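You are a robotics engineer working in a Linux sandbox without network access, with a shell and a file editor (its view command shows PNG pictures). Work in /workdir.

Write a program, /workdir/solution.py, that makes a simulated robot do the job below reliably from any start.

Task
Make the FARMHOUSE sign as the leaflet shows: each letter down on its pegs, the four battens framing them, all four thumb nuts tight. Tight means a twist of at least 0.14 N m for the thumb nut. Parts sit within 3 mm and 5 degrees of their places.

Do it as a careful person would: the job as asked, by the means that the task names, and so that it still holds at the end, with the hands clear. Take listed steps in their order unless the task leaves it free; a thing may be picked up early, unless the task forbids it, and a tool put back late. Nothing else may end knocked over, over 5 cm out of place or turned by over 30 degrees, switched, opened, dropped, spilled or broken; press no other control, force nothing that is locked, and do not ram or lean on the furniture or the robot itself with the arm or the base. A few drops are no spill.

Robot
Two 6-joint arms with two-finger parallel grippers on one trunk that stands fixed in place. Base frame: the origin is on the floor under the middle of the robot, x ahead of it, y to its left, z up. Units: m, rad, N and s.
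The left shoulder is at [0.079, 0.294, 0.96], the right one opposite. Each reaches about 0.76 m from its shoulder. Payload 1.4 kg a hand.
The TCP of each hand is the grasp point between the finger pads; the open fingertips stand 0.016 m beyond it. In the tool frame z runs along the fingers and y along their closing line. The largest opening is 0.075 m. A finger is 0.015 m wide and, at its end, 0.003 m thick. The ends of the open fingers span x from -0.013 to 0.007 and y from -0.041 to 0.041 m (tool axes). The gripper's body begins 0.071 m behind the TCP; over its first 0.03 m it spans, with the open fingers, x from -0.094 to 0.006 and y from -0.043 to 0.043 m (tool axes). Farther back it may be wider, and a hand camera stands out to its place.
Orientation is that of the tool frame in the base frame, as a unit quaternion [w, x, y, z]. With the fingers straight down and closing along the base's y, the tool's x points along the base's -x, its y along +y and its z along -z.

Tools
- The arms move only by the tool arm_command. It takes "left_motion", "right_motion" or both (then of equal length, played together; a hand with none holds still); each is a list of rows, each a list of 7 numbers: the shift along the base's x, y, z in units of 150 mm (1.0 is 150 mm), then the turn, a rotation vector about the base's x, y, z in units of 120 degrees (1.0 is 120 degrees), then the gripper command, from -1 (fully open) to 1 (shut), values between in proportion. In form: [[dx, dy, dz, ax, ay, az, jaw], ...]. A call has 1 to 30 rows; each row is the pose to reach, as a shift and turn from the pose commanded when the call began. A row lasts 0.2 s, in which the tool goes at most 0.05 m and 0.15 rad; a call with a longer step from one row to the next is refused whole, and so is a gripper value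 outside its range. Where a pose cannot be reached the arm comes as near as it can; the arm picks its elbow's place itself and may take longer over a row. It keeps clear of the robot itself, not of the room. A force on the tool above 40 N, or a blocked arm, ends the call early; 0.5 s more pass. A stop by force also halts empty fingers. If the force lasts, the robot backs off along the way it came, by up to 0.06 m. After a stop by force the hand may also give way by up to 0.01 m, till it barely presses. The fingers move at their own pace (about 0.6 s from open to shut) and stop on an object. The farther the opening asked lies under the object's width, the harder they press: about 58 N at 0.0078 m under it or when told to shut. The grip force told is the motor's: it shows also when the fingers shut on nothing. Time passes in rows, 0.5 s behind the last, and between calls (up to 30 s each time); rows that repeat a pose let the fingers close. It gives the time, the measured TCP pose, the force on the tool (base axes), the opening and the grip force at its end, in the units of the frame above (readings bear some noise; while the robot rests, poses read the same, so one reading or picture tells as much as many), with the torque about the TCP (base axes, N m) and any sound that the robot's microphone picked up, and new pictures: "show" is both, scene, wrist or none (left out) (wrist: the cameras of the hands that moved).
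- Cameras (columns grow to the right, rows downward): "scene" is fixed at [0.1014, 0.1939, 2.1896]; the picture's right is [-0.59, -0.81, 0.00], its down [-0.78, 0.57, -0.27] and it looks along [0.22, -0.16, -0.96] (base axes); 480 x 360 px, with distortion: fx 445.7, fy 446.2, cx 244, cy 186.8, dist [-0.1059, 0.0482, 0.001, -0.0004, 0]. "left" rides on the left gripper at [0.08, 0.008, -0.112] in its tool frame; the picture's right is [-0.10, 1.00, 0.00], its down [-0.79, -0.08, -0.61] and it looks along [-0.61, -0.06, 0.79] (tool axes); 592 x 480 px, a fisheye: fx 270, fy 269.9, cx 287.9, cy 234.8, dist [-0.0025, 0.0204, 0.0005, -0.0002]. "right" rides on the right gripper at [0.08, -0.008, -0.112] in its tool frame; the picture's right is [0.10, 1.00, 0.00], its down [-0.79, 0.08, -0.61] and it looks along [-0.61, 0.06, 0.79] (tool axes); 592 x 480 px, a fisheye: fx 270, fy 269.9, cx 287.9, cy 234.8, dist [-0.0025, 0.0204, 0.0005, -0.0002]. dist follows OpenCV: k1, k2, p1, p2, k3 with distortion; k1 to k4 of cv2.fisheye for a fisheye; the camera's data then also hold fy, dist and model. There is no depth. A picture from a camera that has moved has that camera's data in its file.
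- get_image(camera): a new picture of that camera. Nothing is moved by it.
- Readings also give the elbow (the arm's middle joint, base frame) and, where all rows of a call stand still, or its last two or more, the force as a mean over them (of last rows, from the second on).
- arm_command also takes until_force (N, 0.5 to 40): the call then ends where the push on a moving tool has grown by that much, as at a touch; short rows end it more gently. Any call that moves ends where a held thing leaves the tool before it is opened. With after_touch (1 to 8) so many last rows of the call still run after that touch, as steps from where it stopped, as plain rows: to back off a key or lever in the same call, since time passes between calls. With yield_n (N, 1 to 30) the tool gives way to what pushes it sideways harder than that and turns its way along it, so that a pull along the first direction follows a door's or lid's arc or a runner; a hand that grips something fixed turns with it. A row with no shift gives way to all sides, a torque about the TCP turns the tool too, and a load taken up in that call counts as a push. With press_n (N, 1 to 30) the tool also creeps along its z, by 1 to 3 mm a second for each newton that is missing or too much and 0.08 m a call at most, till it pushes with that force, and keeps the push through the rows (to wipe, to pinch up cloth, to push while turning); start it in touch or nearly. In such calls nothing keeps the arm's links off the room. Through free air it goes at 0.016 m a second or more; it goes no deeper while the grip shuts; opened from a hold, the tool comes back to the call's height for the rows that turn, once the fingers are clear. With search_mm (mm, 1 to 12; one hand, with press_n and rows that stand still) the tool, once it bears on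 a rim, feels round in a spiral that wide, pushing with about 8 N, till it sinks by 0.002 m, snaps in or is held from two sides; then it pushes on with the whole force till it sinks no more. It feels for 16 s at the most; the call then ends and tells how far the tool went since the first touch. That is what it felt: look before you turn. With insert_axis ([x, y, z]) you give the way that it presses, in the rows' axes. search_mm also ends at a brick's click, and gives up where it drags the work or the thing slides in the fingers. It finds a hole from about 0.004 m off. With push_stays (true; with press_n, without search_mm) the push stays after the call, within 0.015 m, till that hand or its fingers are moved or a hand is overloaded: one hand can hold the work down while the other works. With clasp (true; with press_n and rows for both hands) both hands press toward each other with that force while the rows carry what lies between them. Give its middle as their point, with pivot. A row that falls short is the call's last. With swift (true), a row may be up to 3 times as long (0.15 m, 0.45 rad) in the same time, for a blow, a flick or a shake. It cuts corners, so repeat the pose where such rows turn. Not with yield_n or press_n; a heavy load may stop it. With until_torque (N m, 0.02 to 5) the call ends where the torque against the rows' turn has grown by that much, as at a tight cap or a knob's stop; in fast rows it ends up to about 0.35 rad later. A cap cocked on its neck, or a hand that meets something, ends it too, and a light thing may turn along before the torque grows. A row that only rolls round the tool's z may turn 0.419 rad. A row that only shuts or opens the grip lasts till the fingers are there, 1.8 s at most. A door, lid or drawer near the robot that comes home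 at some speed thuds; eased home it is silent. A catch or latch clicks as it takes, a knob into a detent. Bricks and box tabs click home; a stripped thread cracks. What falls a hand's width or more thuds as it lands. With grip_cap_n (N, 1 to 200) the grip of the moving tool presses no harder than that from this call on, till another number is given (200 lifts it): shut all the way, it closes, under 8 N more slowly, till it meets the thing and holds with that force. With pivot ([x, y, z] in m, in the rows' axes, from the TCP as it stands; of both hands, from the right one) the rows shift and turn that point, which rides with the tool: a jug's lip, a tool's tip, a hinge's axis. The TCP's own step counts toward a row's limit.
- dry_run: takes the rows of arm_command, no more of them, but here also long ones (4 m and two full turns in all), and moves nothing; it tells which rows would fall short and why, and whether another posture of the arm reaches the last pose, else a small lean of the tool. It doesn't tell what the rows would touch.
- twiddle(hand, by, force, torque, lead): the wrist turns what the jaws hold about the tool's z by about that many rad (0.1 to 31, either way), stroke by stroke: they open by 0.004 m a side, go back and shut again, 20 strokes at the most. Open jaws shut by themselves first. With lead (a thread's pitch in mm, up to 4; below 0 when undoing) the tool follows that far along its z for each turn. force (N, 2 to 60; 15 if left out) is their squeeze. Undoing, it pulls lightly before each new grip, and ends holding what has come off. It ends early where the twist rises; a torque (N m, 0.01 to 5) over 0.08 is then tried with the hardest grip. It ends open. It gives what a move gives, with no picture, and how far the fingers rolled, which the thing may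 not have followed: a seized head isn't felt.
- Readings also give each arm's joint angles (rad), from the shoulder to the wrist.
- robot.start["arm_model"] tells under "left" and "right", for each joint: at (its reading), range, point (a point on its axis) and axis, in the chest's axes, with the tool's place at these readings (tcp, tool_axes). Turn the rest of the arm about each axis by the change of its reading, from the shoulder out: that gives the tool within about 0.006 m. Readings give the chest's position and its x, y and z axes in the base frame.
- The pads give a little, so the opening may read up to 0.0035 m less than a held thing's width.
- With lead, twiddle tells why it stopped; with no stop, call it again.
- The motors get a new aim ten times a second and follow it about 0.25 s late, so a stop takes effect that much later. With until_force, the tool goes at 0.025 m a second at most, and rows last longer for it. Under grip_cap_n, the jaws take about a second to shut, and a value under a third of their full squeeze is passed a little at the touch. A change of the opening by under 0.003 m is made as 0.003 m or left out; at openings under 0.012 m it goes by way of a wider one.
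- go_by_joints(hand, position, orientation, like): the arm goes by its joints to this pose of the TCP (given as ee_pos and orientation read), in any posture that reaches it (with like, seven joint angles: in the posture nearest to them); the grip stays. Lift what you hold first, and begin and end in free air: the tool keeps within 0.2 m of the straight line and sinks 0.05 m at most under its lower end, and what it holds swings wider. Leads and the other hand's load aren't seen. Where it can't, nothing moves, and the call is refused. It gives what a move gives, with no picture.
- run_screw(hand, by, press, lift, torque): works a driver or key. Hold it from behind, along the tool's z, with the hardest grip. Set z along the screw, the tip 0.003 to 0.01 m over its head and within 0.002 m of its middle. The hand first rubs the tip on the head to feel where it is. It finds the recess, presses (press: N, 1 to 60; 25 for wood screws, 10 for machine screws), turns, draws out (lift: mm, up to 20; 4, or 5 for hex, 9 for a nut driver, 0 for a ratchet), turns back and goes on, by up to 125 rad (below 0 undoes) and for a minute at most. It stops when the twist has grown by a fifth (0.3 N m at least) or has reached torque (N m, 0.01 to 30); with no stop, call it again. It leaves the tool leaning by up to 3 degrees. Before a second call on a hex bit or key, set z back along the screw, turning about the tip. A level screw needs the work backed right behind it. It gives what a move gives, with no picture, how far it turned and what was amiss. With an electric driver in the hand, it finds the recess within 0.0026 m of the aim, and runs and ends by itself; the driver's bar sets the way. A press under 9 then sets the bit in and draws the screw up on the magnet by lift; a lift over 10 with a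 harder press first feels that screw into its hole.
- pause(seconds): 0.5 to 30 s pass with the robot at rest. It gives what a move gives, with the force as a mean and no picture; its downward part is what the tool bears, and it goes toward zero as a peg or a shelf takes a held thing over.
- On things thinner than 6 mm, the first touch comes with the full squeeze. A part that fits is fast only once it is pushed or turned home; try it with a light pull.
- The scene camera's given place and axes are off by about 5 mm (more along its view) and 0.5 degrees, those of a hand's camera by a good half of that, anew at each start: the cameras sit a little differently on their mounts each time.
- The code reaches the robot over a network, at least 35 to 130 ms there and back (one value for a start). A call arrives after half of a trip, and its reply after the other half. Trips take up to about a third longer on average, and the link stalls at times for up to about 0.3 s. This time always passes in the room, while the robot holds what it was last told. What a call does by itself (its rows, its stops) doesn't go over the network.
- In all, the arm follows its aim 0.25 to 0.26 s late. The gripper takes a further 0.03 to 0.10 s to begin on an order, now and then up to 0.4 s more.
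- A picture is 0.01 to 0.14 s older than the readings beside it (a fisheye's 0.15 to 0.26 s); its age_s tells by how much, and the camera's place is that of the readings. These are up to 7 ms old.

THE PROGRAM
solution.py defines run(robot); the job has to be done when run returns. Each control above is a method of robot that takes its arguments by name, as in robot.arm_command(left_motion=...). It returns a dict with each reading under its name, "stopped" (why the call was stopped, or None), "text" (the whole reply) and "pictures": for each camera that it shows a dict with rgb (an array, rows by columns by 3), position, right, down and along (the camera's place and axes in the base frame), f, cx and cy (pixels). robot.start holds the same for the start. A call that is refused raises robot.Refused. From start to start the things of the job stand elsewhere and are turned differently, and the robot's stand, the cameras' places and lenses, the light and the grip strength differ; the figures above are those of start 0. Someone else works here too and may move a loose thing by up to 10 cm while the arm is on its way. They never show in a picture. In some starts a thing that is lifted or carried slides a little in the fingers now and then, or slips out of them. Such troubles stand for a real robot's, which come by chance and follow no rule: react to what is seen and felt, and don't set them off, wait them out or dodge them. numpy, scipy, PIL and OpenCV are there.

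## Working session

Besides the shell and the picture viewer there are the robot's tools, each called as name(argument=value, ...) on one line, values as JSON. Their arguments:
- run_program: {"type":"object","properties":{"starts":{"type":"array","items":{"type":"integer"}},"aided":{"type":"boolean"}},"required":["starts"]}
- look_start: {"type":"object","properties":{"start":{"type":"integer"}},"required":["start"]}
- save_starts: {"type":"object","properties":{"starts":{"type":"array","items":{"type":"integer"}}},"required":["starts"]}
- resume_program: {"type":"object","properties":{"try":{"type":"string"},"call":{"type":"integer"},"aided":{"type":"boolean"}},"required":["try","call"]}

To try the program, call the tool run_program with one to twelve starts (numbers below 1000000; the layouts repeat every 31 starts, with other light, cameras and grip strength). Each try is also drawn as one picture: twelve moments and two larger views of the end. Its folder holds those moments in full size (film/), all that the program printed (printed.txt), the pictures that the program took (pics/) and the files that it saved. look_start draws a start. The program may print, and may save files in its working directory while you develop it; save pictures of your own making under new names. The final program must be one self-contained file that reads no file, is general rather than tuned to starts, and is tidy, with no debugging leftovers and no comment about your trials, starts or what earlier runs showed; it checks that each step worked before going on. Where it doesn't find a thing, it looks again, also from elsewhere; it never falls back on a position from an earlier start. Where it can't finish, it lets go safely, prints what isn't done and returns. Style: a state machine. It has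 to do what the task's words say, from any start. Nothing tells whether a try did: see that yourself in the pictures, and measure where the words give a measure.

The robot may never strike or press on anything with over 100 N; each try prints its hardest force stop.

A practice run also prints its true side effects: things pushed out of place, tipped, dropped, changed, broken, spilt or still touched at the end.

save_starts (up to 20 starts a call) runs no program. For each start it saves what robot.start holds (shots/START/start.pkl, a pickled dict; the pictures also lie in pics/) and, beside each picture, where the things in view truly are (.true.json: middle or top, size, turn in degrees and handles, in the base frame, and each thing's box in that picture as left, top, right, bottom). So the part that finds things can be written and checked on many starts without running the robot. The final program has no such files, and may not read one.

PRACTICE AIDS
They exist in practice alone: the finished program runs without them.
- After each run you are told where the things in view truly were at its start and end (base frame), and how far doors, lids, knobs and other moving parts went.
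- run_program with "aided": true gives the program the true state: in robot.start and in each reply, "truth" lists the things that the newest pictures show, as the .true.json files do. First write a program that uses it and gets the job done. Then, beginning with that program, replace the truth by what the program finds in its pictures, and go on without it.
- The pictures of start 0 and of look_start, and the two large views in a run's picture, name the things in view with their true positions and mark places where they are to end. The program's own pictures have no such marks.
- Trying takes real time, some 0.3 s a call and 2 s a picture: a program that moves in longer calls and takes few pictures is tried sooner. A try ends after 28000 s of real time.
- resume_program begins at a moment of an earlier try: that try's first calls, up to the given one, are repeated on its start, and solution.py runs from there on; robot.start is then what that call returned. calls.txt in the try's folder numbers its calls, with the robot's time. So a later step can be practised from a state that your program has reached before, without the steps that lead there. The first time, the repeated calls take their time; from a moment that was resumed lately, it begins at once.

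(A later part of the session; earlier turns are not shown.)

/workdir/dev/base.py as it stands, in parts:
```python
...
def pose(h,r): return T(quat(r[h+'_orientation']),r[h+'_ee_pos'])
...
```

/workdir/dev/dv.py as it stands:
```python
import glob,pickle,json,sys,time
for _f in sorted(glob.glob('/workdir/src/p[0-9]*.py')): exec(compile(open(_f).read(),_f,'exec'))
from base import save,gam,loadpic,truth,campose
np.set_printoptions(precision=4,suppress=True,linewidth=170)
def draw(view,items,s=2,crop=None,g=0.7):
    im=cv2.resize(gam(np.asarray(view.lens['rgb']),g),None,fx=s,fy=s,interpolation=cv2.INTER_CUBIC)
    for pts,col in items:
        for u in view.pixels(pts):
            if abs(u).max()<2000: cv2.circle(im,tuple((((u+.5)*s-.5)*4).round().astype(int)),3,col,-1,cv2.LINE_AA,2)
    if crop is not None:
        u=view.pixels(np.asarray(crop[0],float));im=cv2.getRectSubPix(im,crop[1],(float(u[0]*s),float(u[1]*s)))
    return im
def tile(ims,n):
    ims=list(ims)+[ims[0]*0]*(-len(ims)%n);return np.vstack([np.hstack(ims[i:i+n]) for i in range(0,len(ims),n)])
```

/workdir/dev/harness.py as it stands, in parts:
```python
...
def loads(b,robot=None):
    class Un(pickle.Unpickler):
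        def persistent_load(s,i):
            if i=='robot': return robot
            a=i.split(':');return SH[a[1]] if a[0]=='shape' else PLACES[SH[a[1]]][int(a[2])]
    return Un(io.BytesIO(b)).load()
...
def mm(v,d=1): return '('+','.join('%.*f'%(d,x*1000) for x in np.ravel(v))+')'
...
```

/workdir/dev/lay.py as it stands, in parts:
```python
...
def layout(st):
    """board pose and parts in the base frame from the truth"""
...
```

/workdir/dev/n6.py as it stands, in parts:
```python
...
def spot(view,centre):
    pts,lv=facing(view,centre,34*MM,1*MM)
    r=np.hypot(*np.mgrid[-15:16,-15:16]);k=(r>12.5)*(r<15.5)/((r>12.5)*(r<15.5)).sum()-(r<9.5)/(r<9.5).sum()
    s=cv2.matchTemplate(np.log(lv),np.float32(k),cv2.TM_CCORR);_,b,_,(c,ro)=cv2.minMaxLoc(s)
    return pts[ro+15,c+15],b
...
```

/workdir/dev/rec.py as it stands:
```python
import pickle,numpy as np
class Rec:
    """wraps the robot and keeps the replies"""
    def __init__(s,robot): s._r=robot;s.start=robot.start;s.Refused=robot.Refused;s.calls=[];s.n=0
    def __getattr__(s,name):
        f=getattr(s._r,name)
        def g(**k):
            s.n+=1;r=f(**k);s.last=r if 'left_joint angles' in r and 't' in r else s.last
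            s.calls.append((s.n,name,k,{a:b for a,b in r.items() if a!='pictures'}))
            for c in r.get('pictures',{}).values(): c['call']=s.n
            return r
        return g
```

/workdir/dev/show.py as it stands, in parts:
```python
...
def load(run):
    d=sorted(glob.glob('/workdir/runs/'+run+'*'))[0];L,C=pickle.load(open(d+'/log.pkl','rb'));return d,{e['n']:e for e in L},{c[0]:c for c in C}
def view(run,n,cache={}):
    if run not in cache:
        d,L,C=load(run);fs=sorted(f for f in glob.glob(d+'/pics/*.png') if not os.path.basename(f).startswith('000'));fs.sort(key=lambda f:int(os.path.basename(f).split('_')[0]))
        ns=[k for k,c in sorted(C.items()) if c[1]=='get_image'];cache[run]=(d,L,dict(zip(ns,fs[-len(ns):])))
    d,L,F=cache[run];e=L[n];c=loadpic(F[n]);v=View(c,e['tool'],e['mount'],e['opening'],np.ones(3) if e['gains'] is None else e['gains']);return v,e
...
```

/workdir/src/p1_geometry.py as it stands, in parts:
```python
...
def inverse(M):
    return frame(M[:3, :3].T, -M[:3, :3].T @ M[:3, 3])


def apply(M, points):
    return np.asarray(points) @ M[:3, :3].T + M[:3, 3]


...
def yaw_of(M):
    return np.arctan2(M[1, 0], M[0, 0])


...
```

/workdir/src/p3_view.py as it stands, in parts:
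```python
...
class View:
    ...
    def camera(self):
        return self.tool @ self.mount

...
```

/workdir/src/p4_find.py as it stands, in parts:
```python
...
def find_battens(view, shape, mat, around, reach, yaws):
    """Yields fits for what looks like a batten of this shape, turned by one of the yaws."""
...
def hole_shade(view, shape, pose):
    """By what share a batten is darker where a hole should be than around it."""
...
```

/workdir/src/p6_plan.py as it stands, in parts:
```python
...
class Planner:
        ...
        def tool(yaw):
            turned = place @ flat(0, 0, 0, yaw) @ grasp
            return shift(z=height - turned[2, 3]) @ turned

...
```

run_program(starts=[67,71,85,65,75,74,40,39,82,32,44,79])

```text
start 67: the program ran to its end; ended at 314 s after 240 calls; force stops 0; side effects: none; picture: runs/032_start67/film.png
truly, at the start (base frame, m): short batten middle [0.572, 0.448, 0.747], turned -89.0 degrees; tin f letter middle [0.352, 0.171, 0.747], turned 71.0 degrees; tin a letter middle [0.418, 0.437, 0.746], turned -55.0 degrees; long batten middle [0.674, 0.007, 0.747], turned -90.0 degrees; tin r letter middle [0.392, 0.349, 0.746], turned -87.0 degrees; tin h letter middle [0.392, 0.1, 0.746], turned -85.0 degrees; short batten middle [0.38, -0.399, 0.747], turned -154.0 degrees; tin o letter middle [0.387, -0.319, 0.746], turned -100.0 degrees; tin u letter middle [0.526, -0.421, 0.744], turned 108.0 degrees; long batten middle [0.624, 0.027, 0.747], turned -90.0 degrees; tin s letter middle [0.392, -0.066, 0.746], turned -86.0 degrees; tin e letter middle [0.392, -0.232, 0.746], turned -88.0 degrees; tin m letter middle [0.392, 0.017, 0.746], turned -92.0 degrees; thumb nut middle [0.744, 0.373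, 0.739], turned -71.0 degrees; thumb nut middle [0.775, -0.31, 0.739], turned 63.0 degrees; thumb nut middle [0.51, 0.425, 0.747], turned -91.0 degrees
truly, at the end (base frame, m): short batten middle [0.513, 0.307, 0.757], turned -180.0 degrees; tin f letter middle [0.352, 0.171, 0.747], turned 71.0 degrees; tin a letter middle [0.418, 0.437, 0.746], turned -55.0 degrees; long batten middle [0.457, 0.016, 0.757], turned -90.0 degrees; tin r letter middle [0.392, 0.349, 0.746], turned -87.0 degrees; tin h letter middle [0.392, 0.1, 0.746], turned -85.0 degrees; short batten middle [0.516, -0.274, 0.757], turned -180.0 degrees; tin o letter middle [0.387, -0.319, 0.746], turned -100.0 degrees; tin u letter middle [0.526, -0.421, 0.744], turned 108.0 degrees; long batten middle [0.572, 0.017, 0.757], turned -90.0 degrees; tin s letter middle [0.392, -0.066, 0.746], turned -86.0 degrees; tin e letter middle [0.392, -0.232, 0.746], turned -88.0 degrees; tin m letter middle [0.392, 0.017, 0.746], turned -92.0 degrees; thumb nut middle [0.744, 0.373, 0.739], turned -71.0 degrees; thumb nut middle [0.775, -0.31, 0.739], turned 63.0 degrees; thumb nut middle [0.51, 0.425, 0.747], turned -91.0 degrees

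start 71: the program ran to its end; ended at 656 s after 342 calls; force stops 0; side effects: none; picture: runs/032_start71/film.png
truly, at the start (base frame, m): short batten middle [0.374, 0.329, 0.747], turned 107.0 degrees; tin f letter middle [0.36, 0.138, 0.746], turned -51.0 degrees; tin a letter middle [0.392, 0.216, 0.746], turned -94.0 degrees; long batten middle [0.674, -0.043, 0.747], turned -90.0 degrees; tin r letter middle [0.522, 0.383, 0.746], turned -135.0 degrees; tin h letter middle [0.392, 0.05, 0.746], turned -85.0 degrees; short batten middle [0.621, -0.477, 0.746], turned 71.0 degrees; tin o letter middle [0.366, -0.197, 0.746], turned 129.0 degrees; tin u letter middle [0.38, -0.273, 0.746], turned -99.0 degrees; long batten middle [0.717, -0.126, 0.739], turned -91.0 degrees; tin s letter middle [0.392, -0.116, 0.746], turned -86.0 degrees; tin e letter middle [0.472, -0.46, 0.746], turned 138.0 degrees; tin m letter middle [0.373, -0.041, 0.746], turned 107.0 degrees; thumb nut middle [0.779, 0.274, 0.739], turned -52.0 degrees; thumb nut middle [0.614, -0.341, 0.747], turned 2.0 degrees; thumb nut middle [0.467, 0.319, 0.747], turned 166.0 degrees
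truly, at the end (base frame, m): short batten middle [0.516, 0.257, 0.757], turned -180.0 degrees; tin f letter middle [0.36, 0.138, 0.746], turned -51.0 degrees; tin a letter middle [0.392, 0.216, 0.746], turned -94.0 degrees; long batten middle [0.696, -0.045, 0.745], turned -91.0 degrees; tin r letter middle [0.522, 0.383, 0.746], turned -135.0 degrees; tin h letter middle [0.392, 0.05, 0.746], turned -85.0 degrees; short batten middle [0.517, -0.323, 0.757], turned 0.0 degrees; tin o letter middle [0.366, -0.197, 0.746], turned 129.0 degrees; tin u letter middle [0.38, -0.273, 0.746], turned -99.0 degrees; long batten middle [0.719, -0.126, 0.739], turned -91.0 degrees; tin s letter middle [0.392, -0.116, 0.746], turned -86.0 degrees; tin e letter middle [0.472, -0.46, 0.746], turned 138.0 degrees; tin m letter middle [0.373, -0.041, 0.746], turned 107.0 degrees; thumb nut middle [0.779, 0.274, 0.739], turned -52.0 degrees; thumb nut middle [0.614, -0.341, 0.747], turned 2.0 degrees; thumb nut middle [0.467, 0.319, 0.747], turned 166.0 degrees

start 85: the program ran to its end; ended at 493 s after 311 calls; force stops 1, the hardest at 40 N; side effects: none; picture: runs/032_start85/film.png
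truly, at the start (base frame, m): short batten middle [0.517, 0.365, 0.747], turned 0.0 degrees; tin f letter middle [0.335, 0.19, 0.743], turned 179.0 degrees; tin a letter middle [0.409, 0.428, 0.746], turned -72.0 degrees; long batten middle [0.638, 0.086, 0.747], turned 91.0 degrees; tin r letter middle [0.63, 0.447, 0.746], turned -44.0 degrees; tin h letter middle [0.369, 0.276, 0.746], turned -58.0 degrees; short batten middle [0.62, -0.431, 0.745], turned -122.0 degrees; tin o letter middle [0.352, -0.374, 0.746], turned -167.0 degrees; tin u letter middle [0.372, -0.286, 0.746], turned 14.0 degrees; long batten middle [0.619, 0.027, 0.747], turned -89.0 degrees; tin s letter middle [0.36, -0.076, 0.746], turned 112.0 degrees; tin e letter middle [0.442, -0.388, 0.746], turned -78.0 degrees; tin m letter middle [0.392, 0.017, 0.746], turned -92.0 degrees; thumb nut middle [0.786, 0.239, 0.739], turned -52.0 degrees; thumb nut middle [0.732, -0.289, 0.739], turned 105.0 degrees; thumb nut middle [0.524, 0.436, 0.747], turned -166.0 degrees
truly, at the end (base frame, m): short batten middle [0.52, 0.307, 0.757], turned 0.0 degrees; tin f letter middle [0.335, 0.19, 0.743], turned 179.0 degrees; tin a letter middle [0.409, 0.428, 0.746], turned -72.0 degrees; long batten middle [0.464, 0.017, 0.757], turned 90.0 degrees; tin r letter middle [0.63, 0.447, 0.746], turned -44.0 degrees; tin h letter middle [0.369, 0.276, 0.746], turned -58.0 degrees; short batten middle [0.521, -0.272, 0.757], turned 0.0 degrees; tin o letter middle [0.352, -0.374, 0.746], turned -167.0 degrees; tin u letter middle [0.372, -0.286, 0.746], turned 14.0 degrees; long batten middle [0.579, 0.018, 0.757], turned -90.0 degrees; tin s letter middle [0.36, -0.076, 0.746], turned 112.0 degrees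; tin e letter middle [0.442, -0.388, 0.746], turned -78.0 degrees; tin m letter middle [0.392, 0.017, 0.746], turned -92.0 degrees; thumb nut middle [0.786, 0.239, 0.739], turned -52.0 degrees; thumb nut middle [0.732, -0.289, 0.739], turned 105.0 degrees; thumb nut middle [0.524, 0.436, 0.747], turned -166.0 degrees

start 65: the program ran to its end; ended at 372 s after 256 calls; force stops 0; side effects: none; picture: runs/032_start65/film.png
truly, at the start (base frame, m): short batten middle [0.5, 0.415, 0.744], turned 13.0 degrees; tin f letter middle [0.342, 0.133, 0.746], turned -88.0 degrees; tin a letter middle [0.341, 0.245, 0.746], turned -128.0 degrees; long batten middle [0.624, 0.043, 0.747], turned -90.0 degrees; tin r letter middle [0.375, 0.381, 0.746], turned -104.0 degrees; tin h letter middle [0.342, 0.05, 0.746], turned -85.0 degrees; short batten middle [0.474, -0.364, 0.747], turned -6.0 degrees; tin o letter middle [0.303, -0.237, 0.746], turned -139.0 degrees; tin u letter middle [0.317, -0.38, 0.746], turned 123.0 degrees; long batten middle [0.684, -0.115, 0.739], turned 89.0 degrees; tin s letter middle [0.342, -0.116, 0.746], turned -86.0 degrees; tin e letter middle [0.426, -0.444, 0.746], turned 79.0 degrees; tin m letter middle [0.349, -0.027, 0.746], turned -83.0 degrees; thumb nut middle [0.706, 0.317, 0.739], turned 134.0 degrees; thumb nut middle [0.589, -0.369, 0.747], turned -96.0 degrees; thumb nut middle [0.497, 0.321, 0.747], turned 52.0 degrees
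truly, at the end (base frame, m): short batten middle [0.464, 0.256, 0.757], turned 1.0 degrees; tin f letter middle [0.342, 0.133, 0.746], turned -88.0 degrees; tin a letter middle [0.341, 0.245, 0.746], turned -128.0 degrees; long batten middle [0.524, -0.033, 0.757], turned -90.0 degrees; tin r letter middle [0.375, 0.381, 0.746], turned -104.0 degrees; tin h letter middle [0.342, 0.05, 0.746], turned -85.0 degrees; short batten middle [0.467, -0.324, 0.757], turned 0.0 degrees; tin o letter middle [0.303, -0.237, 0.746], turned -139.0 degrees; tin u letter middle [0.317, -0.38, 0.746], turned 123.0 degrees; long batten middle [0.408, -0.034, 0.757], turned 90.0 degrees; tin s letter middle [0.342, -0.116, 0.746], turned -86.0 degrees; tin e letter middle [0.426, -0.444, 0.746], turned 79.0 degrees; tin m letter middle [0.349, -0.027, 0.746], turned -83.0 degrees; thumb nut middle [0.706, 0.317, 0.739], turned 134.0 degrees; thumb nut middle [0.589, -0.369, 0.747], turned -96.0 degrees; thumb nut middle [0.497, 0.321, 0.747], turned 52.0 degrees

start 75: the program ran to its end; ended at 312 s after 216 calls; force stops 0; side effects: none; picture: runs/032_start75/film.png
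truly, at the start (base frame, m): short batten middle [0.472, 0.229, 0.747], turned 20.0 degrees; tin f letter middle [0.324, -0.018, 0.746], turned -73.0 degrees; tin a letter middle [0.296, 0.066, 0.745], turned 1.0 degrees; long batten middle [0.624, -0.193, 0.747], turned -90.0 degrees; tin r letter middle [0.346, 0.201, 0.746], turned 76.0 degrees; tin h letter middle [0.342, -0.1, 0.746], turned -85.0 degrees; short batten middle [0.509, -0.589, 0.747], turned 124.0 degrees; tin o letter middle [0.33, -0.357, 0.746], turned 77.0 degrees; tin u letter middle [0.393, -0.599, 0.746], turned -51.0 degrees; long batten middle [0.67, -0.149, 0.739], turned -91.0 degrees; tin s letter middle [0.31, -0.272, 0.746], turned -20.0 degrees; tin e letter middle [0.328, -0.43, 0.746], turned 94.0 degrees; tin m letter middle [0.342, -0.183, 0.746], turned -92.0 degrees; thumb nut middle [0.568, 0.169, 0.747], turned -90.0 degrees; thumb nut middle [0.748, -0.477, 0.739], turned -107.0 degrees; thumb nut middle [0.451, 0.16, 0.747], turned -116.0 degrees
truly, at the end (base frame, m): short batten middle [0.467, 0.108, 0.757], turned 0.0 degrees; tin f letter middle [0.324, -0.018, 0.746], turned -73.0 degrees; tin a letter middle [0.296, 0.066, 0.745], turned 1.0 degrees; long batten middle [0.525, -0.182, 0.757], turned -90.0 degrees; tin r letter middle [0.346, 0.201, 0.746], turned 76.0 degrees; tin h letter middle [0.342, -0.1, 0.746], turned -85.0 degrees; short batten middle [0.467, -0.473, 0.757], turned -179.0 degrees; tin o letter middle [0.33, -0.357, 0.746], turned 77.0 degrees; tin u letter middle [0.393, -0.599, 0.746], turned -51.0 degrees; long batten middle [0.409, -0.182, 0.757], turned -90.0 degrees; tin s letter middle [0.31, -0.272, 0.746], turned -20.0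 degrees; tin e letter middle [0.328, -0.43, 0.746], turned 94.0 degrees; tin m letter middle [0.342, -0.183, 0.746], turned -92.0 degrees; thumb nut middle [0.748, -0.477, 0.739], turned -107.0 degrees; thumb nut middle [0.451, 0.16, 0.747], turned -116.0 degrees; thumb nut middle [0.629, -0.557, 0.747], turned 21.0 degrees

start 74: the program ran to its end; ended at 257 s after 192 calls; force stops 0; side effects: none; picture: runs/032_start74/film.png
truly, at the start (base frame, m): short batten middle [0.402, 0.364, 0.745], turned -102.0 degrees; tin f letter middle [0.35, 0.241, 0.746], turned -151.0 degrees; tin a letter middle [0.323, 0.115, 0.746], turned 179.0 degrees; long batten middle [0.624, -0.093, 0.747], turned -90.0 degrees; tin r letter middle [0.55, 0.33, 0.746], turned 53.0 degrees; tin h letter middle [0.313, -0.012, 0.746], turned 98.0 degrees; short batten middle [0.442, -0.518, 0.746], turned -98.0 degrees; tin o letter middle [0.342, -0.268, 0.746], turned -94.0 degrees; tin u letter middle [0.324, -0.481, 0.746], turned 106.0 degrees; long batten middle [0.574, -0.073, 0.747], turned -90.0 degrees; tin s letter middle [0.323, -0.192, 0.746], turned -175.0 degrees; tin e letter middle [0.304, -0.335, 0.746], turned -76.0 degrees; tin m letter middle [0.342, -0.083, 0.746], turned -92.0 degrees; thumb nut middle [0.724, 0.183, 0.739], turned -109.0 degrees; thumb nut middle [0.677, -0.448, 0.739], turned -168.0 degrees; thumb nut middle [0.441, 0.252, 0.747], turned 9.0 degrees
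truly, at the end (base frame, m): short batten middle [0.465, 0.207, 0.757], turned -180.0 degrees; tin f letter middle [0.35, 0.241, 0.746], turned -151.0 degrees; tin a letter middle [0.323, 0.115, 0.746], turned 179.0 degrees; long batten middle [0.408, -0.082, 0.757], turned -90.0 degrees; tin r letter middle [0.55, 0.33, 0.746], turned 53.0 degrees; tin h letter middle [0.313, -0.012, 0.746], turned 98.0 degrees; short batten middle [0.466, -0.372, 0.757], turned 0.0 degrees; tin o letter middle [0.342, -0.268, 0.746], turned -94.0 degrees; tin u letter middle [0.324, -0.481, 0.746], turned 106.0 degrees; long batten middle [0.524, -0.083, 0.757], turned -90.0 degrees; tin s letter middle [0.323, -0.192, 0.746], turned -175.0 degrees; tin e letter middle [0.304, -0.335, 0.746], turned -76.0 degrees; tin m letter middle [0.342, -0.083, 0.746], turned -92.0 degrees; thumb nut middle [0.724, 0.183, 0.739], turned -109.0 degrees; thumb nut middle [0.677, -0.448, 0.739], turned -168.0 degrees; thumb nut middle [0.441, 0.252, 0.747], turned 9.0 degrees

start 40: the program ran to its end; ended at 461 s after 289 calls; force stops 0; side effects: none; picture: runs/032_start40/film.png
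truly, at the start (base frame, m): short batten middle [0.374, 0.329, 0.747], turned 107.0 degrees; tin f letter middle [0.36, 0.138, 0.746], turned -51.0 degrees; tin a letter middle [0.392, 0.216, 0.746], turned -94.0 degrees; long batten middle [0.674, -0.043, 0.747], turned -90.0 degrees; tin r letter middle [0.522, 0.383, 0.746], turned -135.0 degrees; tin h letter middle [0.392, 0.05, 0.746], turned -85.0 degrees; short batten middle [0.621, -0.477, 0.746], turned 71.0 degrees; tin o letter middle [0.366, -0.197, 0.746], turned 129.0 degrees; tin u letter middle [0.38, -0.273, 0.746], turned -99.0 degrees; long batten middle [0.717, -0.126, 0.739], turned -91.0 degrees; tin s letter middle [0.392, -0.116, 0.746], turned -86.0 degrees; tin e letter middle [0.472, -0.46, 0.746], turned 138.0 degrees; tin m letter middle [0.373, -0.041, 0.746], turned 107.0 degrees; thumb nut middle [0.779, 0.274, 0.739], turned -52.0 degrees; thumb nut middle [0.614, -0.341, 0.747], turned 2.0 degrees; thumb nut middle [0.467, 0.319, 0.747], turned 166.0 degrees
truly, at the end (base frame, m): short batten middle [0.518, 0.258, 0.757], turned -180.0 degrees; tin f letter middle [0.36, 0.138, 0.746], turned -51.0 degrees; tin a letter middle [0.392, 0.216, 0.746], turned -94.0 degrees; long batten middle [0.575, -0.031, 0.757], turned -90.0 degrees; tin h letter middle [0.392, 0.05, 0.746], turned -85.0 degrees; short batten middle [0.518, -0.322, 0.757], turned 0.0 degrees; tin o letter middle [0.366, -0.197, 0.746], turned 129.0 degrees; tin u letter middle [0.38, -0.273, 0.746], turned -99.0 degrees; long batten middle [0.717, -0.126, 0.739], turned -91.0 degrees; tin s letter middle [0.392, -0.116, 0.746], turned -86.0 degrees; tin e letter middle [0.472, -0.46, 0.746], turned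 138.0 degrees; tin m letter middle [0.373, -0.041, 0.746], turned 107.0 degrees; thumb nut middle [0.779, 0.274, 0.739], turned -52.0 degrees; thumb nut middle [0.614, -0.341, 0.747], turned 2.0 degrees; thumb nut middle [0.467, 0.319, 0.747], turned 166.0 degrees; sign board middle [0.518, -0.032, 0.756], turned -90.0 degrees

start 39: the program ran to its end; ended at 280 s after 197 calls; force stops 0; side effects: none; picture: runs/032_start39/film.png
truly, at the start (base frame, m): short batten middle [0.65, 0.252, 0.745], turned -106.0 degrees; tin f letter middle [0.304, 0.121, 0.746], turned -18.0 degrees; tin a letter middle [0.302, 0.291, 0.746], turned 50.0 degrees; long batten middle [0.624, -0.143, 0.747], turned -90.0 degrees; tin r letter middle [0.413, 0.268, 0.746], turned 1.0 degrees; tin h letter middle [0.305, -0.218, 0.746], turned 137.0 degrees; short batten middle [0.461, -0.55, 0.747], turned -160.0 degrees; tin o letter middle [0.342, -0.299, 0.746], turned -95.0 degrees; tin u letter middle [0.303, -0.486, 0.746], turned 115.0 degrees; long batten middle [0.574, -0.123, 0.747], turned -90.0 degrees; tin s letter middle [0.297, -0.407, 0.745], turned 16.0 degrees; tin e letter middle [0.623, -0.549, 0.746], turned 171.0 degrees; tin m letter middle [0.342, -0.133, 0.746], turned -92.0 degrees; thumb nut middle [0.705, 0.161, 0.739], turned 75.0 degrees; thumb nut middle [0.749, -0.423, 0.739], turned 80.0 degrees; thumb nut middle [0.492, 0.289, 0.747], turned 4.0 degrees
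truly, at the end (base frame, m): short batten middle [0.469, 0.157, 0.757], turned 0.0 degrees; tin f letter middle [0.304, 0.121, 0.746], turned -18.0 degrees; tin a letter middle [0.302, 0.291, 0.746], turned 50.0 degrees; long batten middle [0.412, -0.133, 0.757], turned -90.0 degrees; tin r letter middle [0.413, 0.268, 0.746], turned 1.0 degrees; tin h letter middle [0.305, -0.218, 0.746], turned 137.0 degrees; short batten middle [0.469, -0.422, 0.757], turned -180.0 degrees; tin o letter middle [0.342, -0.299, 0.746], turned -95.0 degrees; tin u letter middle [0.303, -0.486, 0.746], turned 115.0 degrees; long batten middle [0.526, -0.133, 0.757], turned -90.0 degrees; tin s letter middle [0.297, -0.407, 0.745], turned 16.0 degrees; tin e letter middle [0.623, -0.549, 0.746], turned 171.0 degrees; tin m letter middle [0.342, -0.133, 0.746], turned -92.0 degrees; thumb nut middle [0.705, 0.161, 0.739], turned 75.0 degrees; thumb nut middle [0.749, -0.423, 0.739], turned 80.0 degrees; thumb nut middle [0.492, 0.289, 0.747], turned 4.0 degrees

start 82: the program ran to its end; ended at 336 s after 254 calls; force stops 0; side effects: none; picture: runs/032_start82/film.png
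truly, at the start (base frame, m): short batten middle [0.647, 0.336, 0.746], turned 57.0 degrees; tin f letter middle [0.342, 0.083, 0.746], turned -88.0 degrees; tin a letter middle [0.324, 0.304, 0.746], turned 47.0 degrees; long batten middle [0.624, -0.093, 0.747], turned -90.0 degrees; tin r letter middle [0.411, 0.274, 0.746], turned 86.0 degrees; tin h letter middle [0.35, -0.011, 0.746], turned -171.0 degrees; short batten middle [0.562, -0.532, 0.745], turned -91.0 degrees; tin o letter middle [0.348, -0.262, 0.746], turned 161.0 degrees; tin u letter middle [0.358, -0.479, 0.746], turned 69.0 degrees; long batten middle [0.574, -0.073, 0.747], turned -90.0 degrees; tin s letter middle [0.342, -0.166, 0.746], turned -86.0 degrees; tin e letter middle [0.348, -0.368, 0.746], turned 28.0 degrees; tin m letter middle [0.342, -0.083, 0.746], turned -92.0 degrees; thumb nut middle [0.668, 0.156, 0.739], turned 61.0 degrees; thumb nut middle [0.672, -0.13, 0.739], turned 147.0 degrees; thumb nut middle [0.491, 0.328, 0.747], turned -131.0 degrees
truly, at the end (base frame, m): short batten middle [0.465, 0.208, 0.757], turned -1.0 degrees; tin f letter middle [0.342, 0.083, 0.746], turned -88.0 degrees; tin a letter middle [0.324, 0.304, 0.746], turned 47.0 degrees; long batten middle [0.404, -0.081, 0.757], turned -91.0 degrees; tin r letter middle [0.411, 0.274, 0.746], turned 86.0 degrees; tin h letter middle [0.35, -0.011, 0.746], turned -171.0 degrees; short batten middle [0.458, -0.372, 0.757], turned 0.0 degrees; tin o letter middle [0.348, -0.262, 0.746], turned 161.0 degrees; tin u letter middle [0.358, -0.479, 0.746], turned 69.0 degrees; long batten middle [0.519, -0.083, 0.757], turned -91.0 degrees; tin s letter middle [0.342, -0.166, 0.746], turned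 -86.0 degrees; tin e letter middle [0.348, -0.368, 0.746], turned 28.0 degrees; tin m letter middle [0.342, -0.083, 0.746], turned -92.0 degrees; thumb nut middle [0.668, 0.156, 0.739], turned 61.0 degrees; thumb nut middle [0.672, -0.13, 0.739], turned 147.0 degrees; thumb nut middle [0.465, -0.414, 0.747], turned -9.0 degrees

start 32: the program ran to its end; ended at 284 s after 223 calls; force stops 0; side effects: none; picture: runs/032_start32/film.png
truly, at the start (base frame, m): short batten middle [0.492, 0.265, 0.747], turned -100.0 degrees; tin f letter middle [0.342, 0.033, 0.746], turned -88.0 degrees; tin a letter middle [0.345, 0.099, 0.746], turned -82.0 degrees; long batten middle [0.624, -0.143, 0.747], turned -90.0 degrees; tin r letter middle [0.356, 0.294, 0.746], turned -72.0 degrees; tin h letter middle [0.342, -0.05, 0.746], turned -85.0 degrees; short batten middle [0.467, -0.481, 0.747], turned 0.0 degrees; tin o letter middle [0.304, -0.331, 0.746], turned 52.0 degrees; tin u letter middle [0.352, -0.426, 0.746], turned 24.0 degrees; long batten middle [0.574, -0.123, 0.747], turned -90.0 degrees; tin s letter middle [0.305, -0.218, 0.746], turned 51.0 degrees; tin e letter middle [0.536, -0.568, 0.745], turned 157.0 degrees; tin m letter middle [0.342, -0.133, 0.746], turned -92.0 degrees; thumb nut middle [0.627, 0.231, 0.747], turned 45.0 degrees; thumb nut middle [0.637, -0.492, 0.747], turned -134.0 degrees; thumb nut middle [0.585, 0.255, 0.747], turned -25.0 degrees
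truly, at the end (base frame, m): short batten middle [0.466, 0.158, 0.757], turned -180.0 degrees; tin f letter middle [0.342, 0.033, 0.746], turned -88.0 degrees; tin a letter middle [0.345, 0.099, 0.746], turned -82.0 degrees; long batten middle [0.409, -0.132, 0.757], turned -90.0 degrees; tin h letter middle [0.342, -0.05, 0.746], turned -85.0 degrees; short batten middle [0.468, -0.422, 0.757], turned 0.0 degrees; tin o letter middle [0.304, -0.331, 0.746], turned 52.0 degrees; tin u letter middle [0.352, -0.426, 0.746], turned 24.0 degrees; long batten middle [0.524, -0.131, 0.757], turned -90.0 degrees; tin s letter middle [0.305, -0.218, 0.746], turned 51.0 degrees; tin e letter middle [0.536, -0.568, 0.745], turned 157.0 degrees; tin m letter middle [0.342, -0.133, 0.746], turned -92.0 degrees; thumb nut middle [0.627, 0.231, 0.747], turned 45.0 degrees; thumb nut middle [0.637, -0.492, 0.747], turned -134.0 degrees; thumb nut middle [0.585, 0.255, 0.747], turned -25.0 degrees; thumb nut middle [0.407, -0.549, 0.747], turned 38.0 degrees

start 44: the program ran to its end; ended at 659 s after 342 calls; force stops 0; side effects: none; picture: runs/032_start44/film.png
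truly, at the start (base frame, m): short batten middle [0.472, 0.229, 0.747], turned 20.0 degrees; tin f letter middle [0.324, -0.018, 0.746], turned -73.0 degrees; tin a letter middle [0.296, 0.066, 0.745], turned 1.0 degrees; long batten middle [0.624, -0.193, 0.747], turned -90.0 degrees; tin r letter middle [0.346, 0.201, 0.746], turned 76.0 degrees; tin h letter middle [0.342, -0.1, 0.746], turned -85.0 degrees; short batten middle [0.509, -0.589, 0.747], turned 124.0 degrees; tin o letter middle [0.33, -0.357, 0.746], turned 77.0 degrees; tin u letter middle [0.393, -0.599, 0.746], turned -51.0 degrees; long batten middle [0.67, -0.149, 0.739], turned -91.0 degrees; tin s letter middle [0.31, -0.272, 0.746], turned -20.0 degrees; tin e letter middle [0.328, -0.43, 0.746], turned 94.0 degrees; tin m letter middle [0.342, -0.183, 0.746], turned -92.0 degrees; thumb nut middle [0.568, 0.169, 0.747], turned -90.0 degrees; thumb nut middle [0.748, -0.477, 0.739], turned -107.0 degrees; thumb nut middle [0.451, 0.16, 0.747], turned -116.0 degrees
truly, at the end (base frame, m): short batten middle [0.467, 0.107, 0.757], turned 0.0 degrees; tin f letter middle [0.324, -0.018, 0.746], turned -73.0 degrees; tin a letter middle [0.296, 0.066, 0.745], turned 1.0 degrees; long batten middle [0.525, -0.183, 0.757], turned -90.0 degrees; tin r letter middle [0.346, 0.201, 0.746], turned 76.0 degrees; tin h letter middle [0.342, -0.1, 0.746], turned -85.0 degrees; short batten middle [0.468, -0.473, 0.757], turned 180.0 degrees; tin o letter middle [0.33, -0.357, 0.746], turned 77.0 degrees; tin u letter middle [0.393, -0.599, 0.746], turned -51.0 degrees; long batten middle [0.67, -0.149, 0.739], turned -91.0 degrees; tin s letter middle [0.31, -0.272, 0.746], turned -20.0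 degrees; tin e letter middle [0.328, -0.43, 0.746], turned 94.0 degrees; tin m letter middle [0.342, -0.183, 0.746], turned -92.0 degrees; thumb nut middle [0.568, 0.169, 0.747], turned -90.0 degrees; thumb nut middle [0.748, -0.477, 0.739], turned -107.0 degrees; thumb nut middle [0.451, 0.16, 0.747], turned -116.0 degrees

start 79: the program ran to its end; ended at 356 s after 261 calls; force stops 0; side effects: none; picture: runs/032_start79/film.png
truly, at the start (base frame, m): short batten middle [0.467, 0.315, 0.747], turned 0.0 degrees; tin f letter middle [0.342, 0.133, 0.746], turned -88.0 degrees; tin a letter middle [0.475, 0.413, 0.742], turned 64.0 degrees; long batten middle [0.624, -0.043, 0.747], turned -90.0 degrees; tin r letter middle [0.333, 0.358, 0.746], turned 100.0 degrees; tin h letter middle [0.342, 0.05, 0.746], turned -85.0 degrees; short batten middle [0.607, -0.441, 0.747], turned 51.0 degrees; tin o letter middle [0.343, -0.102, 0.746], turned 179.0 degrees; tin u letter middle [0.322, -0.351, 0.746], turned -2.0 degrees; long batten middle [0.574, -0.023, 0.747], turned -90.0 degrees; tin s letter middle [0.355, -0.436, 0.746], turned 17.0 degrees; tin e letter middle [0.342, -0.282, 0.746], turned -88.0 degrees; tin m letter middle [0.326, -0.023, 0.746], turned -9.0 degrees; thumb nut middle [0.637, 0.313, 0.747], turned -135.0 degrees; thumb nut middle [0.73, -0.284, 0.739], turned -39.0 degrees; thumb nut middle [0.575, 0.438, 0.741], turned 157.0 degrees
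truly, at the end (base frame, m): short batten middle [0.468, 0.257, 0.757], turned 0.0 degrees; tin f letter middle [0.342, 0.133, 0.746], turned -88.0 degrees; tin a letter middle [0.475, 0.413, 0.742], turned 65.0 degrees; long batten middle [0.408, -0.033, 0.757], turned -90.0 degrees; tin r letter middle [0.333, 0.358, 0.746], turned 100.0 degrees; tin h letter middle [0.342, 0.05, 0.746], turned -85.0 degrees; short batten middle [0.464, -0.323, 0.757], turned 0.0 degrees; tin o letter middle [0.343, -0.102, 0.746], turned 179.0 degrees; tin u letter middle [0.322, -0.351, 0.746], turned -2.0 degrees; long batten middle [0.524, -0.034, 0.757], turned -90.0 degrees; tin s letter middle [0.355, -0.436, 0.746], turned 17.0 degrees; tin e letter middle [0.342, -0.282, 0.746], turned -88.0 degrees; tin m letter middle [0.326, -0.023, 0.746], turned -9.0 degrees; thumb nut middle [0.637, 0.313, 0.747], turned -135.0 degrees; thumb nut middle [0.73, -0.284, 0.739], turned -39.0 degrees; thumb nut middle [0.575, 0.438, 0.741], turned 157.0 degrees
```

```bash
cd /workdir; for s in 67 71 85 65 75 74 40 39 82 32 44 79; do echo == $s; grep -E "^(approach|PRINT|drag|retry|end|survey|doubt)" runs/032_start$s/trace.txt | cut -c1-140 | awk '/^retry/{r++;next} {if(r)print "   retries",r; r=0; print}' | sed 's/ batten//; s/ rt[0-9]*//' | grep -v "^survey 2[0-9] "; done
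```

```text
== 67
approach 52 t108 short  cost0.1 at(416,-137,-1) yaw116 tilt0 right w20 o36 p10 l0
approach 80 t140 short  cost1.4 at(-434,54,-2) yaw-0 tilt8 left w20 o36 p22 l-6
approach 113 t177 long  cost4.6 at(-9,107,-1) yaw0 tilt0 left w20 o48 p10 l18 right w20 o48 p38 l-18
   retries 2
approach 199 t264 long  cost3.3 at(14,153,-1) yaw0 tilt0 left w20 o48 p9 l30 right w20 o48 p9 l-30
end 240 board [ 0.5117  0.0305  0.7499 -1.5307]
== 71
approach 56 t114 short  cost0.1 at(-362,-143,-1) yaw17 tilt0 left w20 o36 p10 l0
PRINT approach: the short lies otherwise than planned
approach 64 t124 short  cost0.1 at(-346,-120,-1) yaw17 tilt0 left w20 o36 p10 l-0
approach 94 t159 short  cost2.9 at(445,103,-2) yaw161 tilt5 right w20 o48 p14 l-23
survey 117 t195 
approach 135 t212 long  cost6.3 at(11,154,-1) yaw-0 tilt0 left w20 o48 p34 l30 right w20 o48 p9 l-30
PRINT align: the long does not show where it should be
survey 174 t283 
survey 221 t384 
doubt 233 t412 
survey 245 t436 
survey 294 t550 
end 342 board [ 0.5204 -0.0316  0.7511 -1.5682]
== 85
approach 74 t164 short  cost0.1 at(-348,1,-1) yaw90 tilt0 left w20 o36 p10 l-0
approach 100 t197 short  cost2.4 at(449,103,-2) yaw148 tilt5 right w20 o48 p24 l-16
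PRINT approach: the short does not show where it should be
drag 106 t210 
approach 120 t233 short  cost2.7 at(517,4,-9) yaw140 tilt0 right w20 o36 p20 l12
   retries 1
survey 151 t280 
approach 193 t348 long  cost4.8 at(-13,105,-1) yaw1 tilt0 left w20 o36 p9 l30 right w20 o48 p26 l-30
approach 242 t410 long  cost2.8 at(-67,122,-1) yaw2 tilt0 left w20 o36 p9 l24 right w20 o48 p9 l-24
PRINT grip: the move ended early: stopped in row 2 (right hand): the force on the tool passed its limit at 40 N (the readings are from after
approach 272 t441 long  cost3.0 at(-69,125,-1) yaw0 tilt0 left w20 o48 p9 l24 right w20 o48 p27 l-24
end 311 board [ 0.517   0.0185  0.7513 -1.5613]
== 65
approach 67 t138 short  cost0.1 at(-447,32,-3) yaw104 tilt12 left w20 o36 p7 l-12
approach 91 t168 short  cost0.1 at(331,7,-1) yaw83 tilt0 right w20 o36 p10 l-0
approach 120 t195 long  cost2.4 at(-77,157,-1) yaw1 tilt0 left w20 o48 p10 l18 right w20 o48 p10 l-18
   retries 2
drag 173 t264 
PRINT drag: the long lies otherwise than planned
drag 184 t286 
approach 208 t321 long  cost2.2 at(-12,153,-1) yaw-1 tilt0 left w20 o48 p10 l18 right w20 o48 p10 l-18
PRINT approach: the long lies otherwise than planned
approach 226 t337 long  cost4.0 at(-2,156,-4) yaw-1 tilt6 left w20 o36 p9 l18 right w20 o31 p10 l-18
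end 256 board [ 0.4706 -0.0365  0.7499 -1.5757]
== 75
approach 56 t115 short  cost0.6 at(409,41,-1) yaw34 tilt0 right w20 o36 p30 l0
approach 86 t152 short  cost0.1 at(-412,5,-1) yaw110 tilt0 left w20 o36 p10 l0
approach 115 t178 long  cost3.3 at(5,157,-1) yaw-1 tilt0 left w20 o48 p36 l24 right w20 o48 p0 l-24
drag 156 t226 
approach 180 t267 long  cost2.7 at(-34,146,-1) yaw-1 tilt0 left w20 o48 p28 l18 right w20 o48 p0 l-18
end 216 board [ 0.4717 -0.1895  0.7464 -1.5855]
== 74
approach 52 t105 short  cost0.1 at(439,-27,-0) yaw172 tilt7 right w20 o36 p4 l-1
approach 80 t140 short  cost0.1 at(-447,-65,-2) yaw167 tilt7 left w20 o36 p4 l-2
approach 107 t168 long  cost0.8 at(-8,105,-1) yaw0 tilt0 left w20 o36 p30 l-0 right w20 o36 p10 l0
approach 143 t203 long  cost2.1 at(15,154,-1) yaw0 tilt0 left w20 o36 p29 l12 right w20 o36 p10 l-12
   retries 1
end 192 board [ 0.4542 -0.0802  0.7509 -1.5702]
== 40
approach 56 t109 short  cost0.1 at(-361,-143,-1) yaw17 tilt0 left w20 o36 p10 l0
approach 80 t142 short  cost2.9 at(445,104,-2) yaw161 tilt6 right w20 o48 p15 l-22
survey 105 t180 
drag 117 t202 
survey 137 t247 
approach 156 t272 long  cost5.7 at(-9,125,-1) yaw0 tilt0 left w20 o48 p36 l24 right w20 o48 p9 l-24
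PRINT align: the long does not show where it should be
survey 194 t338 
approach 214 t367 long  cost5.8 at(-6,126,-1) yaw0 tilt0 left w20 o48 p27 l24 right w20 o48 p18 l-24
   retries 3
end 289 board [ 0.5216 -0.0312  0.7506 -1.5715]
== 39
approach 56 t111 short  cost0.1 at(417,-6,-1) yaw109 tilt0 right w20 o36 p10 l0
approach 81 t141 short  cost3.7 at(-386,180,-7) yaw164 tilt12 left w20 o36 p4 l19
approach 114 t179 long  cost1.2 at(-8,106,-1) yaw-0 tilt0 left w20 o36 p30 l6 right w20 o36 p0 l-6
approach 163 t235 long  cost2.5 at(14,154,-1) yaw0 tilt0 left w20 o48 p19 l18 right w20 o48 p10 l-18
end 197 board [ 0.4692 -0.1202  0.7493 -1.5411]
== 82
approach 54 t106 short  cost2.1 at(447,94,-4) yaw-0 tilt6 right w20 o36 p34 l7
approach 83 t147 short  cost2.6 at(-420,177,-3) yaw147 tilt8 left w20 o36 p35 l-5
   retries 6
approach 160 t240 long  cost1.3 at(-9,106,-1) yaw0 tilt0 left w20 o36 p20 l6 right w20 o36 p10 l-6
   retries 1
approach 224 t294 long  cost2.4 at(16,157,-1) yaw0 tilt0 left w20 o48 p19 l18 right w20 o48 p10 l-18
end 254 board [ 0.4685 -0.066   0.7485 -1.5401]
== 32
approach 55 t110 short  cost0.1 at(348,0,-1) yaw90 tilt0 right w20 o36 p10 l0
approach 79 t138 short  cost0.1 at(-398,25,-1) yaw170 tilt0 left w20 o36 p10 l0
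approach 107 t167 long  cost1.4 at(-9,107,-1) yaw-0 tilt0 left w20 o36 p40 l6 right w20 o36 p10 l-6
   retries 2
approach 189 t239 long  cost2.5 at(4,152,-1) yaw-0 tilt0 left w20 o48 p28 l18 right w20 o48 p10 l-18
end 223 board [ 0.4665 -0.1409  0.7479 -1.587 ]
== 44
approach 56 t117 short  cost0.6 at(409,43,-1) yaw34 tilt0 right w20 o36 p30 l-0
approach 85 t156 short  cost0.1 at(-412,5,-1) yaw110 tilt0 left w20 o36 p10 l-0
survey 115 t190 
survey 164 t305 
survey 213 t418 
survey 262 t526 
approach 312 t618 long  cost3.3 at(12,157,-1) yaw0 tilt0 left w20 o48 p36 l24 right w20 o48 p-0 l-24
end 342 board [ 0.4697 -0.1907  0.7485 -1.5872]
== 79
approach 74 t147 short  cost1.8 at(404,138,-1) yaw141 tilt0 right w20 o36 p40 l-6
   retries 6
approach 153 t249 short  cost0.1 at(-348,0,-1) yaw89 tilt0 left w20 o36 p10 l-0
approach 184 t276 long  cost1.2 at(-7,107,-1) yaw0 tilt0 left w20 o36 p20 l6 right w20 o36 p10 l-6
approach 220 t308 long  cost2.2 at(3,152,-1) yaw-0 tilt0 left w20 o48 p10 l18 right w20 o48 p10 l-18
end 261 board [ 0.466  -0.0425  0.7472 -1.5932]
```

```bash
cd /workdir/dev; cat > fb1.py <<'E'
from show import *
import dv
from lay import layout
run=sys.argv[1];d,L,C=load(run);st=int(run.split('start')[1])
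lo,hi=int(sys.argv[2]),int(sys.argv[3])
B,T=layout(st%31)
for t in T:
    if 'long' in t['name']: print('true',mm(apply(inverse(B),t['centre']),0),t['yaw'])
fl=dv.fit_lying;hs=dv.hole_shade;rec=[]
def fl2(v,sh,p,*a):
    f=fl(v,sh,p,*a);rec.append((p,f));return f
dv.fit_lying=fl2
for n,e in L.items():
    if lo<=n<=hi and e['state'] in('survey','seek'):
        v,_=view(run,n);sight=v.camera[:3,:3]@[0,0,1];sight=v.tool[:3,:3]@np.array([-np.sin(20*DEG),0,np.cos(20*DEG)]);spot=v.eye+sight*(MAT_Z-v.eye[2])/sight[2]
        rec.clear();fs=list(find_battens(v,LONG,MAT_Z,spot,.35,np.arange(-21,21.1,1.5)*DEG))
        out=[]
        for i in range(0,len(rec),3):
            f=max((r[1] for r in rec[i:i+3]),key=lambda f:f.count)
            out.append('%s%s y%.1f %.2f/%d h%.2f'%(mm(rec[i][0][:2,3],0),mm(f.pose[:3,3],0),yaw_of(f.pose)/DEG,f.share,f.count,hole_shade(v,LONG,f.pose)))
        print(n,e['side'][0],'T' if e['tied'] else '-',mm(spot[:2],0),' | '.join(out))
E
python3 fb1.py 032_start44 26 163; python3 fb1.py 032_start40 26 200
```

```text
true (11,168,-1) -90.0
true (-35,212,-9) -91.0
27 r T (98,-127) 
29 r T (279,-129) 
31 r - (409,-62) 
33 r - (405,76) 
36 r - (354,211) 
38 r T (166,149) (22,164)(17,158,1) y-0.0 0.81/523 h0.01 | (-28,196)(-34,202,-7) y-0.8 0.92/587 h0.65
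41 l T (-101,-127) 
43 l T (-276,-119) 
45 l T (-409,-55) 
47 l T (-409,84) 
49 l - (-359,223) (-43,189)(-38,188,-4) y-1.5 0.71/309 h0.65
51 l T (-164,156) (7,155)(10,158,-1) y-0.4 0.73/465 h0.72 | (-37,197)(-33,200,-6) y-0.3 0.69/406 h0.57
118 r T (63,-94) 
120 r T (250,-97) 
122 r T (374,-31) 
124 r T (373,109) 
126 r - (319,251) 
128 r T (137,178) (26,156)(13,160,-2) y0.3 0.92/597 h0.58 | (-28,200)(-19,217,-13) y3.5 0.87/469 h0.01
132 l T (-131,-101) 
135 l T (-314,-92) 
137 l - (-439,-28) 
139 l T (-441,116) 
141 l - (-393,253) (-42,200)(-40,191,-1) y0.4 0.81/283 h0.00
143 l T (-199,181) (-39,194)(-34,200,-7) y-0.4 0.71/460 h0.67 | (7,156)(0,152,4) y0.7 0.77/496 h0.00
146 r - (162,308) (-31,202)(-25,201,-2) y1.0 0.30/170 h0.00 | (19,152)(32,157,-2) y0.4 0.90/466 h0.02
148 r - (473,205) 
150 r - (465,-71) 
152 r T (-37,29) (-73,201)(-66,199,-4) y-0.5 1.00/298 h0.00 | (-263,153)(-267,157,-2) y0.1 0.99/283 h0.00
155 r T (166,30) (22,154)(11,158,-1) y0.2 0.76/399 h0.66
158 l - (-530,213) 
160 l T (-531,-63) (-829,-0)(-823,-9,-1) y-0.1 0.51/153 h0.00
162 l T (-28,29) (27,158)(27,164,-4) y0.3 0.74/376 h0.00 | (43,194)(53,189,-0) y-4.2 0.31/166 h0.00
true (9,167,-1) -90.0
true (92,211,-9) -91.0
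29 r T (103,-128) 
31 r T (282,-122) 
33 r T (411,-64) 
35 r T (412,74) (213,165)(207,167,-1) y-15.0 0.20/129 h0.11
37 r - (358,208) (98,186)(93,191,-4) y-0.4 0.72/393 h0.68 | (100,158)(93,162,-2) y5.3 0.25/115 h0.49
39 r T (165,149) (98,191)(96,196,-7) y-1.1 0.66/428 h0.15 | (68,157)(67,161,-1) y1.1 0.84/547 h0.08
42 l T (-99,-130) 
44 l T (-284,-125) 
46 l - (-411,-57) 
48 l T (-407,86) 
50 l - (-356,218) (6,162)(10,157,-3) y-0.6 0.73/257 h0.71
52 l T (-161,150) (8,159)(10,159,-1) y-0.4 0.72/465 h0.65 | (6,187)(9,182,-0) y5.8 0.25/155 h0.66
107 r T (65,-101) 
109 r T (256,-95) 
111 r T (384,-33) 
113 r T (375,107) (96,195)(92,194,-1) y-2.7 0.39/252 h0.00 | (98,149)(91,151,-2) y3.2 0.31/193 h0.00
115 r T (322,242) (99,191)(92,198,-7) y-1.3 0.81/525 h0.57 | (101,163)(91,163,-1) y5.1 0.26/141 h0.30
117 r T (129,176) (99,193)(97,197,-7) y-1.0 0.73/475 h0.19 | (21,157)(30,153,2) y1.3 0.76/490 h0.15 | (-287,487)(-288,491,-2) y-18.9 0.26/118 h0.04
133 l T (-8,120) (9,129)(9,130,-5) y0.7 0.96/611 h0.09 | (91,189)(93,199,-7) y-0.8 0.94/603 h0.37
135 l T (-16,112) (10,129)(9,129,-4) y0.8 0.99/580 h0.09 | (90,187)(93,199,-8) y-0.9 0.96/599 h0.42
137 l T (-11,125) (16,130)(8,128,-4) y0.8 0.99/576 h0.08 | (90,188)(92,199,-8) y-1.1 0.95/604 h0.43
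140 r T (102,-174) 
142 r T (290,-172) 
144 r - (417,-107) 
146 r T (414,35) (97,190)(92,190,-3) y-0.7 0.99/332 h0.42
148 r T (365,174) (97,187)(92,191,-3) y-1.5 0.93/587 h0.54 | (-5,125)(-8,124,-1) y0.4 0.99/377 h0.74
190 l T (-3,100) (17,129)(6,129,-3) y0.6 0.99/554 h0.05 | (89,187)(94,197,-7) y-0.5 0.93/554 h0.40 | (103,157)(94,156,-2) y10.1 0.17/105 h0.00
192 l T (0,118) (19,131)(21,129,-3) y0.6 0.93/551 h0.00 | (91,187)(86,196,-6) y-1.0 0.91/565 h0.00
194 l T (-1,116) (17,130)(5,129,-4) y0.6 0.99/572 h0.10 | (91,186)(86,195,-6) y-0.9 0.91/564 h0.00
197 r T (126,-89) 
199 r T (309,-93) 
```

```bash
cd /workdir/dev; grep -E "^[a-z_]+ [0-9]+ t" ../runs/032_start44/trace.txt | sed -n 28,50p | cut -c1-100; python3 - <<'E'
from show import *
from harness import loads
CK=pickle.load(open('/workdir/runs/032_start44/ck.pkl','rb'))
for k in sorted(CK):
    if k in(26,52,115,164,213,262) or CK[k][2] in('survey','seek','vet'):
        j=loads(CK[k][3]);print(k,CK[k][2],[(p.shape.name[:2],None if p.pose is None else mm(p.pose[:3,3],0),round(p.merit),p.failures) for p in j.table.parts if p.shape.kind not in('letter','short batten') or p.pose is None])
E
```

```text
seek 164 t305 rt805 
survey 164 t305 rt805 
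choose 213 t418 rt1043 
seek 213 t418 rt1043 
survey 213 t418 rt1043 
choose 262 t526 rt1269 
seek 262 t526 rt1269 
survey 262 t526 rt1269 
choose 304 t618 rt1459 
vet 304 t618 rt1460 
approach 312 t618 rt1465 long batten  cost3.3 at(12,157,-1) yaw0 tilt0 left w20 o48 p36 l24 right w2
grip 321 t632 rt1496 
carry 326 t641 rt1545 
align 330 t646 rt1563 
insert 335 t649 rt1581 
interlock 336 t652 rt1595 
release 337 t655 rt1619 
check 340 t659 rt1638 
choose 342 t659 rt1643 
25 survey [('F', None, 0, 0), ('A', None, 0, 0), ('R', None, 0, 0), ('M', None, 0, 0), ('H', None, 0, 0), ('O', None, 0, 0), ('U', None, 0, 0), ('S', None, 0, 0), ('E', None, 0, 0), ('sh', None, 0, 0), ('sh', None, 0, 0), ('lo', None, 0, 0), ('lo', None, 0, 0), ('th', None, 0, 0), ('th', None, 0, 0), ('th', None, 0, 0), ('th', None, 0, 0)]
51 vet [('lo', None, 0, 0), ('lo', None, 0, 0), ('th', '(373,161,-1)', 54, 0), ('th', '(294,279,-9)', 52, 0), ('th', '(-343,-17,-1)', 61, 0), ('th', '(-352,100,-1)', 47, 0)]
80 vet [('lo', None, 0, 0), ('lo', None, 0, 0), ('th', '(373,161,-1)', 54, 0), ('th', '(294,279,-9)', 52, 0), ('th', '(-343,-17,-1)', 61, 0), ('th', '(-352,100,-1)', 47, 0)]
115 survey [('lo', None, 0, 0), ('lo', None, 0, 0), ('th', '(373,161,-1)', 54, 0), ('th', '(294,279,-9)', 52, 0), ('th', '(-343,-17,-1)', 61, 0), ('th', '(-352,100,-1)', 47, 0)]
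164 survey [('lo', '(11,158,-1)', 148, 0), ('lo', None, 0, 3), ('th', '(373,161,-1)', 54, 0), ('th', '(294,279,-9)', 52, 0), ('th', '(-343,-17,-1)', 61, 0), ('th', '(-352,100,-1)', 47, 0)]
213 survey [('lo', '(10,157,-1)', 383, 0), ('lo', None, 0, 6), ('th', '(373,161,-1)', 54, 0), ('th', '(294,279,-9)', 52, 0), ('th', '(-343,-17,-1)', 61, 0), ('th', '(-352,100,-1)', 47, 0)]
262 survey [('lo', '(10,157,-1)', 383, 0), ('lo', None, 0, 9), ('th', '(373,161,-1)', 54, 0), ('th', '(294,279,-9)', 52, 0), ('th', '(-343,-17,-1)', 61, 0), ('th', '(-352,100,-1)', 47, 0)]
304 vet [('lo', '(12,157,-1)', 591, 0), ('lo', '(-31,203,-9)', 596, 9), ('th', '(373,161,-1)', 54, 0), ('th', '(294,279,-9)', 52, 0), ('th', '(-343,-17,-1)', 61, 0), ('th', '(-352,100,-1)', 47, 0)]
```

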